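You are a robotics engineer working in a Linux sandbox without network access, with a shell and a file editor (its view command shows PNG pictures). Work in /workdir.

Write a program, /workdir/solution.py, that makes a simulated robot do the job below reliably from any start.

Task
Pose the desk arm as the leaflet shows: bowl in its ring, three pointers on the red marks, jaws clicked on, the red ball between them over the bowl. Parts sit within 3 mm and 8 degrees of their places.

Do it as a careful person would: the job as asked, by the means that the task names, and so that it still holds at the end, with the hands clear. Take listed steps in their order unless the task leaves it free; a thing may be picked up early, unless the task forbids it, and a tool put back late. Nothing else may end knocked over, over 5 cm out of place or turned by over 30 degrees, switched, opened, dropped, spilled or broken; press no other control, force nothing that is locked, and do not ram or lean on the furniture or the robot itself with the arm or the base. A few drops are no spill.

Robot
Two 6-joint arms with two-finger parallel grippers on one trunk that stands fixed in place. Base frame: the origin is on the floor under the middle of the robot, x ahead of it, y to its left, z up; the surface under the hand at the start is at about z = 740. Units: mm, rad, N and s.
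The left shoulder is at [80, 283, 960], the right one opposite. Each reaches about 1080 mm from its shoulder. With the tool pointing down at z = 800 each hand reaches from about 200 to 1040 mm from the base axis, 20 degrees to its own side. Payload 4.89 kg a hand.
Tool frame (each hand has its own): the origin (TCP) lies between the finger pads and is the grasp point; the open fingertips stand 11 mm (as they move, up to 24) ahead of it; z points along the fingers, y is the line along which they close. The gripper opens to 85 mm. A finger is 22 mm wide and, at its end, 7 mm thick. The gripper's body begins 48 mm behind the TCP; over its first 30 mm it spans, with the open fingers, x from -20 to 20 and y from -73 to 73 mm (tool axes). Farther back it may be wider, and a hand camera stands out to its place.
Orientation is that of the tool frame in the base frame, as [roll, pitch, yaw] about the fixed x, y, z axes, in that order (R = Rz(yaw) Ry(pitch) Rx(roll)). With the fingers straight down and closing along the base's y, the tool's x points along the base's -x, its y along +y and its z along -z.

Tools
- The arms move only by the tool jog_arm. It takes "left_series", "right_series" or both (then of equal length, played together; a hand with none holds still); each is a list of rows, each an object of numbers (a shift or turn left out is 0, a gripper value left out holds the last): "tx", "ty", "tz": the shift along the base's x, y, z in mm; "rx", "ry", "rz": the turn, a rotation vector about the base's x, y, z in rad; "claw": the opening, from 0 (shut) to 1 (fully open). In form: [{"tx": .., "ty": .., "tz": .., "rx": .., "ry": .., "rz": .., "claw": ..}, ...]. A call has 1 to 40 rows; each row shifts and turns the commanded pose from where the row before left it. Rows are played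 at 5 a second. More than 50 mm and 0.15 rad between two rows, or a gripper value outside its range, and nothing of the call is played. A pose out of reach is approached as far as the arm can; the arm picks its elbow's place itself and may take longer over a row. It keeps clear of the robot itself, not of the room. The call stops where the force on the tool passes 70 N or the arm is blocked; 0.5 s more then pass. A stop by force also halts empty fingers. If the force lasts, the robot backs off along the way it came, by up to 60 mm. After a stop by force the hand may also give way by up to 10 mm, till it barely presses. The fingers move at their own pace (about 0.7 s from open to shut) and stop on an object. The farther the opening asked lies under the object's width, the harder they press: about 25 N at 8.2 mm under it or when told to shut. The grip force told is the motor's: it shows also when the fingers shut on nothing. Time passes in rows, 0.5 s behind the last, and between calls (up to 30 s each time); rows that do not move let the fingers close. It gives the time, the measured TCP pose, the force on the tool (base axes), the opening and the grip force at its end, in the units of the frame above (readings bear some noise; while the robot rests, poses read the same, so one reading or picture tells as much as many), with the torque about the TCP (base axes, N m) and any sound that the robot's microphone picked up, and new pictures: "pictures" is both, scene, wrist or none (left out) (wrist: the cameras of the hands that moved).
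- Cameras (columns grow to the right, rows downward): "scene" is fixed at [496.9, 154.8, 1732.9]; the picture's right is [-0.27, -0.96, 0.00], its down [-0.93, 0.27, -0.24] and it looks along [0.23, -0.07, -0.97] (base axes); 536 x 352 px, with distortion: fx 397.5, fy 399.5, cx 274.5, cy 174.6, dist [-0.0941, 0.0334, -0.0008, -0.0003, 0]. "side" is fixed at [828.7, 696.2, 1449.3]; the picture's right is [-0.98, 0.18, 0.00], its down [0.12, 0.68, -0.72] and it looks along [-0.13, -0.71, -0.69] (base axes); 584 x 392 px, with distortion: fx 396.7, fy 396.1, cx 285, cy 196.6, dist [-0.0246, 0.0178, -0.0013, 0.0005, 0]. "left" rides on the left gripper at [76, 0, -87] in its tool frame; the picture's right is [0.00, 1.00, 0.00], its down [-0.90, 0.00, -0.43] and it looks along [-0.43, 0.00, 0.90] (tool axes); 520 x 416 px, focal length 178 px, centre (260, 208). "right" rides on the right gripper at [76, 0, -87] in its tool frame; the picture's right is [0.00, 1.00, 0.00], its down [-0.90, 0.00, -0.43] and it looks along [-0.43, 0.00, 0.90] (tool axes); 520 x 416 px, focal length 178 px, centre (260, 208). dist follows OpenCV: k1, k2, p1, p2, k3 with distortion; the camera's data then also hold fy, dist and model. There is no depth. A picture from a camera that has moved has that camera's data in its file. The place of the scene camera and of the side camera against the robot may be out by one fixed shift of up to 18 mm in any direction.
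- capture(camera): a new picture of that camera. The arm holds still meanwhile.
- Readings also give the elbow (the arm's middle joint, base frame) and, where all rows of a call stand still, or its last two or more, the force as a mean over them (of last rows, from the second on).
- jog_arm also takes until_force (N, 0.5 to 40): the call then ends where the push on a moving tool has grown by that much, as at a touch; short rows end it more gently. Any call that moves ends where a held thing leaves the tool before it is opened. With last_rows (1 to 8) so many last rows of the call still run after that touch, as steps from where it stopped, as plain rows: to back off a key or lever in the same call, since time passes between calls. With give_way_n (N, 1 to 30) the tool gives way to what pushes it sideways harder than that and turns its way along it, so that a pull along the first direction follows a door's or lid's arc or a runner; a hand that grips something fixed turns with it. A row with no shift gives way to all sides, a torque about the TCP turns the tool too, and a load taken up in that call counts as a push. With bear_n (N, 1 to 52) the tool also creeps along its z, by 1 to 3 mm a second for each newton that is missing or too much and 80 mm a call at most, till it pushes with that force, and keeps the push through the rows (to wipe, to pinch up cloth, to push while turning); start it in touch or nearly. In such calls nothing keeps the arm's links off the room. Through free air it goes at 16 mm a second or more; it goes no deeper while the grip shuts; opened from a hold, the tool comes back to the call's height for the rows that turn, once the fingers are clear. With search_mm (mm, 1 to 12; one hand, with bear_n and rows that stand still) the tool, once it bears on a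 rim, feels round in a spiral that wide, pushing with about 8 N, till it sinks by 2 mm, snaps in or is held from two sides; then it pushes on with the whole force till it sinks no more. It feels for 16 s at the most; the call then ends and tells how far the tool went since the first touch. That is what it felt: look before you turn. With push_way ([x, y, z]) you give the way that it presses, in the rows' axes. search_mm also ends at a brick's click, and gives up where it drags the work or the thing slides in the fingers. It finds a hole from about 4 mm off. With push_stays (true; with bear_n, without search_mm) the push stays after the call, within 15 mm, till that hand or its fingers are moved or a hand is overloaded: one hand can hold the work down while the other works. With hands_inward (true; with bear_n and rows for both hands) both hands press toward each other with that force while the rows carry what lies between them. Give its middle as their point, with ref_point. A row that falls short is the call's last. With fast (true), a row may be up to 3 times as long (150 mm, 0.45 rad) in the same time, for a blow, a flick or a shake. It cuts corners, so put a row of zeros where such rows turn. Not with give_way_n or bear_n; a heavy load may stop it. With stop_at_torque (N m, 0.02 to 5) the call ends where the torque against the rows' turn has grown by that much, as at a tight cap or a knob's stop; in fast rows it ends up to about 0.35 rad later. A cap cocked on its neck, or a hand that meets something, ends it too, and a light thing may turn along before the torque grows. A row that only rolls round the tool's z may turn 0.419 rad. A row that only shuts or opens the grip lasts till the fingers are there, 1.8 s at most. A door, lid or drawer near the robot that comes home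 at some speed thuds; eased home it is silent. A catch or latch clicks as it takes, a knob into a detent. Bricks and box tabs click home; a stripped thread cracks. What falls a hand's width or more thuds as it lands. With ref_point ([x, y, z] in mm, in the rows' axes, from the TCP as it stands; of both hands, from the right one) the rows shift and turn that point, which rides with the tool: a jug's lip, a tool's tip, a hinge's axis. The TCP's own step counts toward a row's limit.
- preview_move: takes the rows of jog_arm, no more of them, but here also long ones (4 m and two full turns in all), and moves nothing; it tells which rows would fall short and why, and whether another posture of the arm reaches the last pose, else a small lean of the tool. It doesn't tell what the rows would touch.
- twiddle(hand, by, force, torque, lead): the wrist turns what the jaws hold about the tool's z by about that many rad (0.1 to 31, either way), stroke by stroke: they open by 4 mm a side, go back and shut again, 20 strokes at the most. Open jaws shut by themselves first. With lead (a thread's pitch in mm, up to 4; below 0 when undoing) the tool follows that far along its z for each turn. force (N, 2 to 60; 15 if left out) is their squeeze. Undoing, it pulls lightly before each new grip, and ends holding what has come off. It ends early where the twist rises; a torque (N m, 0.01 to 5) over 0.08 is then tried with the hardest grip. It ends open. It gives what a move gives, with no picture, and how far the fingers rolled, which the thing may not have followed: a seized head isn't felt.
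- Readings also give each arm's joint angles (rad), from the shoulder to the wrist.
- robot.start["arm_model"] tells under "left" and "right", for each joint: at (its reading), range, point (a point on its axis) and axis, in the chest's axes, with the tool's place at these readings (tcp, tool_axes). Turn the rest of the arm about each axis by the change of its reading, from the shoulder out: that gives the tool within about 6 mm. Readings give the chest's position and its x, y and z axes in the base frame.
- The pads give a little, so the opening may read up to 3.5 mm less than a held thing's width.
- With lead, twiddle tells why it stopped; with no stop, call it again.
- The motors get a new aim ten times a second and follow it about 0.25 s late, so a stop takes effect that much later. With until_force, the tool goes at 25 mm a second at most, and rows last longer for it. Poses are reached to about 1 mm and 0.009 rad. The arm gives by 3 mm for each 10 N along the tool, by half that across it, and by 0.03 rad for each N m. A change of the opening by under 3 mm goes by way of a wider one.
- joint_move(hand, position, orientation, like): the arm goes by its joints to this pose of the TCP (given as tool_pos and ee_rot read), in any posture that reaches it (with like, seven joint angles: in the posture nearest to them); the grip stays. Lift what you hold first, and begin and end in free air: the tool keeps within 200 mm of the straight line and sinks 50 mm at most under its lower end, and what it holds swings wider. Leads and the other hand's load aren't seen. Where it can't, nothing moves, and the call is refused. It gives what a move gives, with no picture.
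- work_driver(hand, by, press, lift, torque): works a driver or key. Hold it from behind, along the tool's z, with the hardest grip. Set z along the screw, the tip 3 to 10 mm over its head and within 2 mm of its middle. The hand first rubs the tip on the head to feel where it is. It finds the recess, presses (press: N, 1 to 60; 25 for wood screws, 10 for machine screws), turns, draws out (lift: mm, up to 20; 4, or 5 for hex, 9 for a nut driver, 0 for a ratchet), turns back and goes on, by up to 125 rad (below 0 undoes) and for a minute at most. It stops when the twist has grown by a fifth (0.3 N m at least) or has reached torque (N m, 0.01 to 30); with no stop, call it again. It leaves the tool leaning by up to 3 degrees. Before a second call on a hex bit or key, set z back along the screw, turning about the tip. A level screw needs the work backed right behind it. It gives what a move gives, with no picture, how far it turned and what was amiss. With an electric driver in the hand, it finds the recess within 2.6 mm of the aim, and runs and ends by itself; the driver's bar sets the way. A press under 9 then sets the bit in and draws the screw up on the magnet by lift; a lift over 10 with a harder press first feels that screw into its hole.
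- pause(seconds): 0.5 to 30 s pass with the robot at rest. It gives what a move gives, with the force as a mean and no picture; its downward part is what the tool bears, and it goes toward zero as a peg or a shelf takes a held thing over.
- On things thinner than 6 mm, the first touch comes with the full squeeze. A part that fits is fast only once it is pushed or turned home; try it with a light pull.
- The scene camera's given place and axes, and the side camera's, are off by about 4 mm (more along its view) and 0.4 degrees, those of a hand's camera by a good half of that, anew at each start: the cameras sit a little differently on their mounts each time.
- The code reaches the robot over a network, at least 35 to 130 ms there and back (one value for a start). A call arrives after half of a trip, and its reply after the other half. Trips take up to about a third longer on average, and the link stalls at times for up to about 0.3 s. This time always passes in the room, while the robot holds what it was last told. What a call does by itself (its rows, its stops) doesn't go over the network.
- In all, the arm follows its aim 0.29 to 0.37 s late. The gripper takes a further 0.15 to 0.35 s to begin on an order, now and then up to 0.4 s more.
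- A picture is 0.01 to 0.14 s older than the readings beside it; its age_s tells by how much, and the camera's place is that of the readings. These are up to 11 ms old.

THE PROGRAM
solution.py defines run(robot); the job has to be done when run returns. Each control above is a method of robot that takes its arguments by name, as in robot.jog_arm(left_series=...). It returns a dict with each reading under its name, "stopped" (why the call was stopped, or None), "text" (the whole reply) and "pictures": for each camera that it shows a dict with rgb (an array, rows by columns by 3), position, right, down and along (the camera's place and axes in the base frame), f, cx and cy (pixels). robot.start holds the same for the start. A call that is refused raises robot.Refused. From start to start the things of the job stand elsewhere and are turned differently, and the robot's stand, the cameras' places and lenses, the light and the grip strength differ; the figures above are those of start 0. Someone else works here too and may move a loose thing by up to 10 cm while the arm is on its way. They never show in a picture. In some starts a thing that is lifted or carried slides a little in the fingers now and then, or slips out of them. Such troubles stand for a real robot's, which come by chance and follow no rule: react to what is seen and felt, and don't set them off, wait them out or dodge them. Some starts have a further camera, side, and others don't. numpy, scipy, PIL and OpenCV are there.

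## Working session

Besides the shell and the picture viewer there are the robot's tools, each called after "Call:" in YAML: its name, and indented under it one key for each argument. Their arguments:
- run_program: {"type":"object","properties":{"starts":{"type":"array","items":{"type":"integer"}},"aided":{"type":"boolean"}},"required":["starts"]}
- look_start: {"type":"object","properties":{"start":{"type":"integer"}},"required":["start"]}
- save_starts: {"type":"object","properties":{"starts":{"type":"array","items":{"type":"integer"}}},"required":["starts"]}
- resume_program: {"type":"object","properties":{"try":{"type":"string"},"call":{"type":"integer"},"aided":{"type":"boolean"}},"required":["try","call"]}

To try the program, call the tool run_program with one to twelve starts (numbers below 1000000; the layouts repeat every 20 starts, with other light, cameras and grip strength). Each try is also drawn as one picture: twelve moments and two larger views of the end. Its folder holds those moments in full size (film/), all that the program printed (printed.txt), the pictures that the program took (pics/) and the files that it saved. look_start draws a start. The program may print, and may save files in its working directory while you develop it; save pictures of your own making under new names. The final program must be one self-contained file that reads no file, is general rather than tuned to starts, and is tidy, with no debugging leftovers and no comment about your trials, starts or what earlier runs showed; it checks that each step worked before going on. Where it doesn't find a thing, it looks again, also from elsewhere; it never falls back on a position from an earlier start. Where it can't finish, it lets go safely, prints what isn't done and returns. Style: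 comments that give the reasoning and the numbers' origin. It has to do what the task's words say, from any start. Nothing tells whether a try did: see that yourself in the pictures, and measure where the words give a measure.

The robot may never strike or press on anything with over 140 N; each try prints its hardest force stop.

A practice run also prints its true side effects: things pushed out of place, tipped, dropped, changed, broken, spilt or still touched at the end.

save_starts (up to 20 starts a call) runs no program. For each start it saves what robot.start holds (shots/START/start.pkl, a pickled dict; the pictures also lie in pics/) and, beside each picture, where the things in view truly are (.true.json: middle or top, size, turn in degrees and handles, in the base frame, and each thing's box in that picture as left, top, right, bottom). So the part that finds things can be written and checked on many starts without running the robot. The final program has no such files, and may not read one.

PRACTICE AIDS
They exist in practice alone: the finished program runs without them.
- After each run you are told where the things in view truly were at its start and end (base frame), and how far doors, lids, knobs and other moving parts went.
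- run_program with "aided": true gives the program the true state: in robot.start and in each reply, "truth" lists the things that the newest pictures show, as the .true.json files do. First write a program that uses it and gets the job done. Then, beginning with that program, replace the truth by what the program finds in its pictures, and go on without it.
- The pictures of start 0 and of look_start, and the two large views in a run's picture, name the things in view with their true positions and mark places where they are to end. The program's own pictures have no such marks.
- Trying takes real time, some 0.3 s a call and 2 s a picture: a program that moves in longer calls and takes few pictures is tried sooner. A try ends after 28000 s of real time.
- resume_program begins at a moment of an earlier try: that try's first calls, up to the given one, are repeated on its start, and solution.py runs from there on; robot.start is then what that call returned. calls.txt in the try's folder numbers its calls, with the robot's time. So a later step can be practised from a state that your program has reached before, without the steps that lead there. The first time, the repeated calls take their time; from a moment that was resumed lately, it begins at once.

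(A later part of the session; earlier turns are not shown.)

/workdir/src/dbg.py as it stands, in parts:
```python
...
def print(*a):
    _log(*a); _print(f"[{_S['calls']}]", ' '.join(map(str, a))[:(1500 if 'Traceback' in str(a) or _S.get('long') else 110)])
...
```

Call:
run_program:
  starts: [3010,3011,3012,3013,3014,3015,3016,3017,3018,3019]

```text
start 3010: the program ran to its end; ended at 783 s after 458 calls; force stops 0; side effects: none; picture: runs/087_start3010/film.png
truly, at the start (base frame, mm): target bowl middle [745.0, -301.0, 778.0], turned 122.0 degrees; red trial ball middle [815.0, 255.0, 758.0], turned 90.0 degrees; orange jaw middle [611.0, 232.0, 748.0], turned 106.0 degrees; white jaw middle [723.0, 261.0, 748.0], turned 112.0 degrees; arm turntable middle [714.0, -105.0, 794.0], turned to -30.0 degrees (shut -60.0, open 75.0); upper arm link middle [751.0, -41.0, 810.0], turned to -0.0 degrees (shut -5.0, open 100.0); green trial ball middle [815.0, 305.0, 758.0], turned 90.0 degrees; forearm link middle [792.0, 29.0, 809.0], turned to 0.0 degrees (shut -20.0, open 90.0); yellow trial ball middle [815.0, 205.0, 758.0], turned 90.0 degrees
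truly, at the end (base frame, mm): target bowl middle [664.0, 87.0, 786.0], turned 116.0 degrees; red trial ball middle [663.0, 87.0, 888.0], turned 106.0 degrees; orange jaw middle [651.0, 65.0, 881.0], turned 135.0 degrees; white jaw middle [685.0, 73.0, 881.0], turned 134.0 degrees
truly, parts that move: arm turntable turns from -60 (shut) to 75 (open) degrees: -30 at the start, -30.6 to 15.5 on the way, 15.1 at the end; upper arm link turns from -5 (shut) to 100 (open) degrees: -0 at the start, -0 to 45.7 on the way, 44.9 at the end; forearm link turns from -20 (shut) to 90 (open) degrees: 0 at the start, -1.3 to 45.3 on the way, 45.3 at the end

start 3011: the program ran to its end; ended at 664 s after 433 calls; force stops 0; side effects: none; picture: runs/087_start3011/film.png
truly, at the start (base frame, mm): target bowl middle [820.0, -425.0, 778.0], turned -81.0 degrees; red trial ball middle [915.0, 155.0, 758.0], turned 90.0 degrees; orange jaw middle [652.0, 40.0, 748.0], turned 115.0 degrees; white jaw middle [765.0, 137.0, 748.0], turned 110.0 degrees; arm turntable middle [814.0, -204.0, 794.0], turned to -30.0 degrees (shut -60.0, open 75.0); upper arm link middle [851.0, -141.0, 810.0], turned to -0.0 degrees (shut -5.0, open 100.0); forearm link middle [892.0, -71.0, 809.0], turned to 0.0 degrees (shut -20.0, open 90.0)
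truly, at the end (base frame, mm): target bowl middle [765.0, -12.0, 786.0], turned -81.0 degrees; red trial ball middle [763.0, -13.0, 889.0], turned 105.0 degrees; orange jaw middle [751.0, -35.0, 881.0], turned 135.0 degrees; white jaw middle [784.0, -27.0, 881.0], turned 135.0 degrees
truly, parts that move: arm turntable turns from -60 (shut) to 75 (open) degrees: -30 at the start, -30.3 to 15.4 on the way, 15.2 at the end; upper arm link turns from -5 (shut) to 100 (open) degrees: -0 at the start, -0.1 to 45 on the way, 44.7 at the end; forearm link turns from -20 (shut) to 90 (open) degrees: 0 at the start, -1.8 to 45.8 on the way, 45 at the end

start 3012: the program ran to its end; ended at 731 s after 454 calls; force stops 0; side effects: none; picture: runs/087_start3012/film.png
truly, at the start (base frame, mm): target bowl middle [695.0, -457.0, 778.0], turned 85.0 degrees; red trial ball middle [865.0, 155.0, 758.0], turned 90.0 degrees; orange jaw middle [587.0, 41.0, 748.0], turned 107.0 degrees; white jaw middle [794.0, 131.0, 748.0], turned 124.0 degrees; arm turntable middle [764.0, -204.0, 794.0], turned to -30.0 degrees (shut -60.0, open 75.0); green bus lead middle [753.0, 451.0, 743.0]; upper arm link middle [801.0, -141.0, 810.0], turned to -0.0 degrees (shut -5.0, open 100.0); green trial ball middle [865.0, 205.0, 758.0], turned 90.0 degrees; yellow trial ball middle [865.0, 105.0, 758.0], turned 90.0 degrees; green bus plug middle [854.0, 424.0, 747.0], turned -90.0 degrees
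truly, at the end (base frame, mm): target bowl middle [714.0, -12.0, 786.0], turned 90.0 degrees; red trial ball middle [714.0, -12.0, 888.0], turned 105.0 degrees; orange jaw middle [702.0, -35.0, 881.0], turned 135.0 degrees; white jaw middle [736.0, -27.0, 881.0], turned 135.0 degrees
truly, parts that move: arm turntable turns from -60 (shut) to 75 (open) degrees: -30 at the start, -30.2 to 15.6 on the way, 14.7 at the end; upper arm link turns from -5 (shut) to 100 (open) degrees: -0 at the start, -0 to 45.4 on the way, 45 at the end; forearm link turns from -20 (shut) to 90 (open) degrees: 0 at the start, -1.5 to 45.6 on the way, 45.4 at the end

start 3013: the program ran to its end; ended at 726 s after 457 calls; force stops 0; side effects: none; picture: runs/087_start3013/film.png
truly, at the start (base frame, mm): target bowl middle [644.0, -292.0, 778.0], turned -140.0 degrees; red trial ball middle [815.0, 255.0, 758.0], turned 90.0 degrees; orange jaw middle [541.0, 183.0, 748.0], turned 113.0 degrees; white jaw middle [678.0, 226.0, 748.0], turned 151.0 degrees; arm turntable middle [714.0, -105.0, 794.0], turned to -30.0 degrees (shut -60.0, open 75.0); upper arm link middle [751.0, -41.0, 810.0], turned to -0.0 degrees (shut -5.0, open 100.0); forearm link middle [792.0, 29.0, 809.0], turned to 0.0 degrees (shut -20.0, open 90.0); yellow trial ball middle [815.0, 205.0, 758.0], turned 90.0 degrees; green trial ball middle [815.0, 305.0, 758.0], turned 90.0 degrees; green bus lead middle [703.0, 550.0, 743.0]
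truly, at the end (base frame, mm): target bowl middle [664.0, 87.0, 786.0], turned -141.0 degrees; red trial ball middle [664.0, 87.0, 890.0], turned 105.0 degrees; orange jaw middle [652.0, 64.0, 882.0], turned 135.0 degrees; white jaw middle [685.0, 73.0, 882.0], turned 135.0 degrees
truly, parts that move: arm turntable turns from -60 (shut) to 75 (open) degrees: -30 at the start, -30.3 to 15.3 on the way, 15 at the end; upper arm link turns from -5 (shut) to 100 (open) degrees: -0 at the start, -0 to 46.4 on the way, 45.2 at the end; forearm link turns from -20 (shut) to 90 (open) degrees: 0 at the start, -1.6 to 45.1 on the way, 45 at the end

start 3014: the program ran to its end; ended at 742 s after 445 calls; force stops 0; side effects: none; picture: runs/087_start3014/film.png
truly, at the start (base frame, mm): target bowl middle [733.0, -291.0, 778.0], turned -9.0 degrees; red trial ball middle [715.0, 205.0, 758.0], turned 90.0 degrees; orange jaw middle [447.0, 129.0, 748.0], turned 104.0 degrees; white jaw middle [584.0, 174.0, 748.0], turned 120.0 degrees; green trial ball middle [715.0, 255.0, 758.0], turned 90.0 degrees; green bus plug middle [704.0, 474.0, 747.0], turned -90.0 degrees; arm turntable middle [614.0, -155.0, 794.0], turned to -30.0 degrees (shut -60.0, open 75.0); yellow trial ball middle [715.0, 155.0, 758.0], turned 90.0 degrees; upper arm link middle [651.0, -91.0, 810.0], turned to -0.0 degrees (shut -5.0, open 100.0); green bus lead middle [603.0, 500.0, 743.0]; green bus plug middle [704.0, 526.0, 747.0], turned -90.0 degrees; leaflet middle [905.0, 154.0, 873.0], turned -83.0 degrees; forearm link middle [692.0, -21.0, 809.0], turned to 0.0 degrees (shut -20.0, open 90.0); white bus plug middle [704.0, 604.0, 747.0], turned -90.0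 degrees; white bus lead middle [603.0, 630.0, 743.0]; white bus plug middle [704.0, 656.0, 747.0], turned -90.0 degrees
truly, at the end (base frame, mm): target bowl middle [564.0, 37.0, 786.0], turned -14.0 degrees; red trial ball middle [563.0, 37.0, 888.0], turned 105.0 degrees; orange jaw middle [551.0, 15.0, 881.0], turned 135.0 degrees; white jaw middle [585.0, 23.0, 881.0], turned 135.0 degrees; green bus lead middle [603.0, 500.0, 743.0]; white bus lead middle [603.0, 630.0, 743.0]
truly, parts that move: arm turntable turns from -60 (shut) to 75 (open) degrees: -30 at the start, -30.4 to 15.7 on the way, 15 at the end; upper arm link turns from -5 (shut) to 100 (open) degrees: -0 at the start, -0 to 45.1 on the way, 44.8 at the end; forearm link turns from -20 (shut) to 90 (open) degrees: 0 at the start, -1.8 to 45.5 on the way, 45.3 at the end
Trouble: the right hand ended 23 mm from its aim: stopped in row 12 (right hand): the held thing left the tool; the commanded pose is now the measured one
Trouble: the left hand ended 2 mm from its aim: stopped in row 8 (left hand): the held thing left the tool; the commanded pose is now the measured one

start 3015: the program ran to its end; ended at 623 s after 366 calls; force stops 0; side effects: none; picture: runs/087_start3015/film.png
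truly, at the start (base frame, mm): target bowl middle [743.0, -293.0, 778.0], turned -30.0 degrees; red trial ball middle [865.0, 305.0, 758.0], turned 90.0 degrees; orange jaw middle [671.0, 283.0, 748.0], turned 120.0 degrees; white jaw middle [768.0, 295.0, 748.0], turned 135.0 degrees; arm turntable middle [764.0, -55.0, 794.0], turned to -30.0 degrees (shut -60.0, open 75.0); upper arm link middle [801.0, 9.0, 810.0], turned to -0.0 degrees (shut -5.0, open 100.0); forearm link middle [842.0, 79.0, 809.0], turned to 0.0 degrees (shut -20.0, open 90.0); yellow trial ball middle [865.0, 255.0, 758.0], turned 90.0 degrees; green trial ball middle [865.0, 355.0, 758.0], turned 90.0 degrees
truly, at the end (base frame, mm): target bowl middle [714.0, 138.0, 786.0], turned -31.0 degrees; red trial ball middle [715.0, 138.0, 890.0], turned 102.0 degrees; orange jaw middle [702.0, 115.0, 882.0], turned 134.0 degrees; white jaw middle [736.0, 124.0, 882.0], turned 134.0 degrees
truly, parts that move: arm turntable turns from -60 (shut) to 75 (open) degrees: -30 at the start, -30.2 to 15.3 on the way, 14.7 at the end; upper arm link turns from -5 (shut) to 100 (open) degrees: -0 at the start, -0 to 44.9 on the way, 44.5 at the end; forearm link turns from -20 (shut) to 90 (open) degrees: 0 at the start, -1.8 to 45.2 on the way, 44.2 at the end

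start 3016: the program ran to its end; ended at 748 s after 437 calls; force stops 0; side effects: none; picture: runs/087_start3016/film.png
truly, at the start (base frame, mm): target bowl middle [590.0, -205.0, 778.0], turned 80.0 degrees; red trial ball middle [815.0, 305.0, 758.0], turned 90.0 degrees; orange jaw middle [536.0, 218.0, 748.0], turned 90.0 degrees; white jaw middle [730.0, 271.0, 748.0], turned 132.0 degrees; arm turntable middle [714.0, -55.0, 794.0], turned to -30.0 degrees (shut -60.0, open 75.0); green bus lead middle [703.0, 600.0, 743.0]; upper arm link middle [751.0, 9.0, 810.0], turned to -0.0 degrees (shut -5.0, open 100.0); green trial ball middle [815.0, 355.0, 758.0], turned 90.0 degrees; green bus plug middle [804.0, 574.0, 747.0], turned -90.0 degrees; green bus plug middle [804.0, 626.0, 747.0], turned -90.0 degrees; forearm link middle [792.0, 79.0, 809.0], turned to 0.0 degrees (shut -20.0, open 90.0); yellow trial ball middle [815.0, 255.0, 758.0], turned 90.0 degrees; white bus lead middle [703.0, 730.0, 743.0]; white bus plug middle [804.0, 704.0, 747.0], turned -90.0 degrees
truly, at the end (base frame, mm): target bowl middle [663.0, 136.0, 786.0], turned 82.0 degrees; red trial ball middle [664.0, 137.0, 890.0], turned 105.0 degrees; orange jaw middle [651.0, 114.0, 883.0], turned 135.0 degrees; white jaw middle [685.0, 122.0, 883.0], turned 135.0 degrees
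truly, parts that move: arm turntable turns from -60 (shut) to 75 (open) degrees: -30 at the start, -30.5 to 15.7 on the way, 15 at the end; upper arm link turns from -5 (shut) to 100 (open) degrees: -0 at the start, -0.1 to 45.3 on the way, 45.2 at the end; forearm link turns from -20 (shut) to 90 (open) degrees: 0 at the start, -2.1 to 45.8 on the way, 45 at the end
Trouble: the bowl is no longer where it was seen

start 3017: the program ran to its end; ended at 697 s after 438 calls; force stops 0; side effects: none; picture: runs/087_start3017/film.png
truly, at the start (base frame, mm): target bowl middle [833.0, -326.0, 778.0], turned -110.0 degrees; red trial ball middle [915.0, 205.0, 758.0], turned 90.0 degrees; orange jaw middle [773.0, 174.0, 748.0], turned 100.0 degrees; white jaw middle [831.0, 186.0, 748.0], turned 109.0 degrees; arm turntable middle [814.0, -155.0, 794.0], turned to -30.0 degrees (shut -60.0, open 75.0); green bus lead middle [803.0, 500.0, 743.0]; upper arm link middle [851.0, -91.0, 810.0], turned to -0.0 degrees (shut -5.0, open 100.0); green trial ball middle [915.0, 255.0, 758.0], turned 90.0 degrees; green bus plug middle [904.0, 474.0, 747.0], turned -90.0 degrees; green bus plug middle [904.0, 526.0, 747.0], turned -90.0 degrees; yellow trial ball middle [915.0, 155.0, 758.0], turned 90.0 degrees; forearm link middle [892.0, -21.0, 809.0], turned to 0.0 degrees (shut -20.0, open 90.0); white bus lead middle [803.0, 630.0, 743.0]; white bus plug middle [904.0, 604.0, 747.0], turned -90.0 degrees
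truly, at the end (base frame, mm): target bowl middle [764.0, 37.0, 786.0], turned -113.0 degrees; red trial ball middle [764.0, 38.0, 888.0], turned 105.0 degrees; orange jaw middle [752.0, 15.0, 880.0], turned 135.0 degrees; white jaw middle [786.0, 23.0, 880.0], turned 134.0 degrees
truly, parts that move: arm turntable turns from -60 (shut) to 75 (open) degrees: -30 at the start, -30.1 to 15.8 on the way, 14.9 at the end; upper arm link turns from -5 (shut) to 100 (open) degrees: -0 at the start, -0 to 44.9 on the way, 44.6 at the end; forearm link turns from -20 (shut) to 90 (open) degrees: 0 at the start, -2.9 to 45.3 on the way, 45 at the end

start 3018: the program ran to its end; ended at 752 s after 448 calls; force stops 0; side effects: none; picture: runs/087_start3018/film.png
truly, at the start (base frame, mm): target bowl middle [635.0, -312.0, 778.0], turned 85.0 degrees; red trial ball middle [815.0, 205.0, 758.0], turned 90.0 degrees; orange jaw middle [645.0, 185.0, 748.0], turned 142.0 degrees; white jaw middle [736.0, 178.0, 748.0], turned 131.0 degrees; green trial ball middle [815.0, 255.0, 758.0], turned 90.0 degrees; arm turntable middle [714.0, -154.0, 794.0], turned to -30.0 degrees (shut -60.0, open 75.0); yellow trial ball middle [815.0, 155.0, 758.0], turned 90.0 degrees; upper arm link middle [751.0, -91.0, 810.0], turned to -0.0 degrees (shut -5.0, open 100.0); green bus lead middle [703.0, 501.0, 743.0]; green bus plug middle [804.0, 474.0, 747.0], turned -90.0 degrees; green bus plug middle [804.0, 526.0, 747.0], turned -90.0 degrees; forearm link middle [792.0, -21.0, 809.0], turned to 0.0 degrees (shut -20.0, open 90.0); leaflet middle [989.0, 158.0, 873.0], turned -82.0 degrees; white bus lead middle [703.0, 631.0, 743.0]; white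 bus plug middle [804.0, 604.0, 747.0], turned -90.0 degrees
truly, at the end (base frame, mm): target bowl middle [664.0, 38.0, 786.0], turned 87.0 degrees; red trial ball middle [663.0, 38.0, 888.0], turned 105.0 degrees; orange jaw middle [651.0, 15.0, 881.0], turned 135.0 degrees; white jaw middle [685.0, 23.0, 881.0], turned 135.0 degrees
truly, parts that move: arm turntable turns from -60 (shut) to 75 (open) degrees: -30 at the start, -30.4 to 15.2 on the way, 15 at the end; upper arm link turns from -5 (shut) to 100 (open) degrees: -0 at the start, -0.1 to 45.5 on the way, 44.7 at the end; forearm link turns from -20 (shut) to 90 (open) degrees: 0 at the start, -1.9 to 45.6 on the way, 45.2 at the end

start 3019: the program ran to its end; ended at 701 s after 443 calls; force stops 0; side effects: none; picture: runs/087_start3019/film.png
truly, at the start (base frame, mm): target bowl middle [817.0, -335.0, 778.0], turned 128.0 degrees; red trial ball middle [915.0, 255.0, 758.0], turned 90.0 degrees; orange jaw middle [753.0, 250.0, 748.0], turned 128.0 degrees; white jaw middle [847.0, 221.0, 748.0], turned 130.0 degrees; green bus lead middle [803.0, 550.0, 743.0]; green trial ball middle [915.0, 305.0, 758.0], turned 90.0 degrees; green bus plug middle [904.0, 524.0, 747.0], turned -90.0 degrees; arm turntable middle [814.0, -105.0, 794.0], turned to -30.0 degrees (shut -60.0, open 75.0); yellow trial ball middle [915.0, 205.0, 758.0], turned 90.0 degrees; green bus plug middle [904.0, 576.0, 747.0], turned -90.0 degrees; white bus lead middle [803.0, 680.0, 743.0]; upper arm link middle [851.0, -41.0, 810.0], turned to -0.0 degrees (shut -5.0, open 100.0); white bus plug middle [904.0, 654.0, 747.0], turned -90.0 degrees
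truly, at the end (base frame, mm): target bowl middle [764.0, 87.0, 786.0], turned 128.0 degrees; red trial ball middle [764.0, 87.0, 889.0], turned 105.0 degrees; orange jaw middle [752.0, 65.0, 882.0], turned 135.0 degrees; white jaw middle [786.0, 73.0, 882.0], turned 135.0 degrees
truly, parts that move: arm turntable turns from -60 (shut) to 75 (open) degrees: -30 at the start, -30.5 to 16.9 on the way, 14.8 at the end; upper arm link turns from -5 (shut) to 100 (open) degrees: -0 at the start, -0 to 45.8 on the way, 45.1 at the end; forearm link turns from -20 (shut) to 90 (open) degrees: 0 at the start, -2.1 to 46.3 on the way, 45.1 at the end
```

```bash
cd /workdir && cmp solution.py runs/087_start3019/solution.py && cmp solution.py runs/086_start3000/solution.py && echo "same file" && grep -cE "pickle|truth|open\(|imwrite" solution.py; grep -H . runs/08[67]_*/printed.txt | sed -E 's/ended [0-9]+ mm from its aim: stopped in row [0-9]+ \([a-z]+ hand\)//' | cut -c6-110
```

```text
same file
0
086_start3001/printed.txt:Trouble: the hold on the forearm has twisted
086_start3004/printed.txt:Trouble: the bowl is no longer where it was seen
086_start3004/printed.txt:Trouble: the left hand : the held thing left the tool; the commanded pose is no
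086_start3006/printed.txt:Trouble: the hold on the forearm has twisted
086_start3008/printed.txt:Trouble: the left hand : the held thing left the tool; the commanded pose is no
086_start3009/printed.txt:Trouble: the bowl is no longer where it was seen
087_start3014/printed.txt:Trouble: the right hand : the held thing left the tool; the commanded pose is n
087_start3014/printed.txt:Trouble: the left hand : the held thing left the tool; the commanded pose is no
087_start3016/printed.txt:Trouble: the bowl is no longer where it was seen
```

View /workdir/runs/087_start3014/film.png

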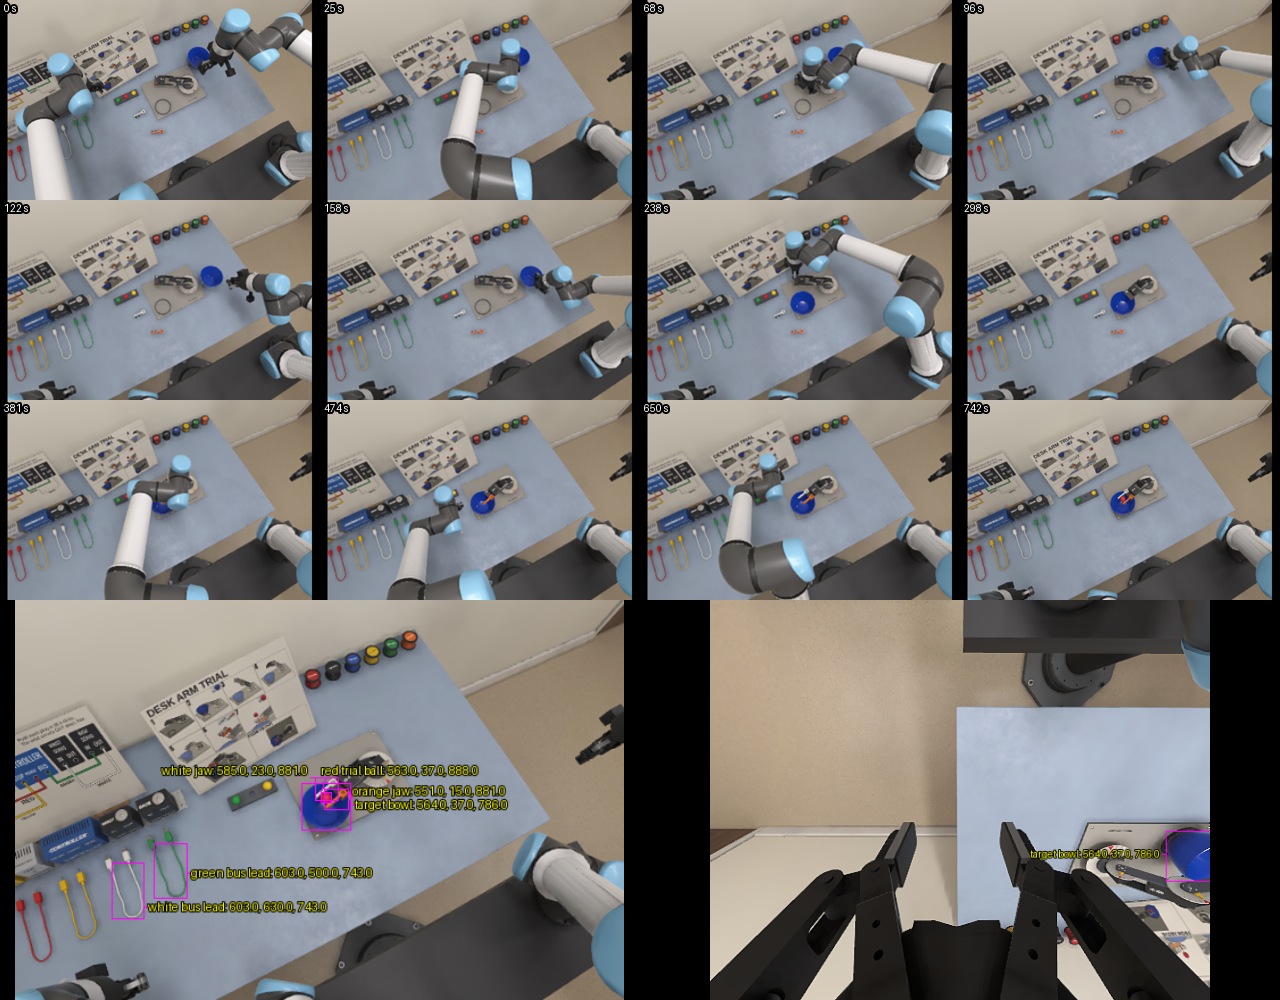

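```bash
cd /workdir && cmp solution.py old/final_3.py && echo "identical to tested build" && python3 -c "import ast;ast.parse(open('solution.py').read());print('parses')" && wc -l solution.py && (grep -nE "open\(|pickle|np\.load|imread|imwrite|truth" solution.py || echo "no file access / no truth use")
```

```text
identical to tested build
parses
1408 solution.py
no file access / no truth use
```

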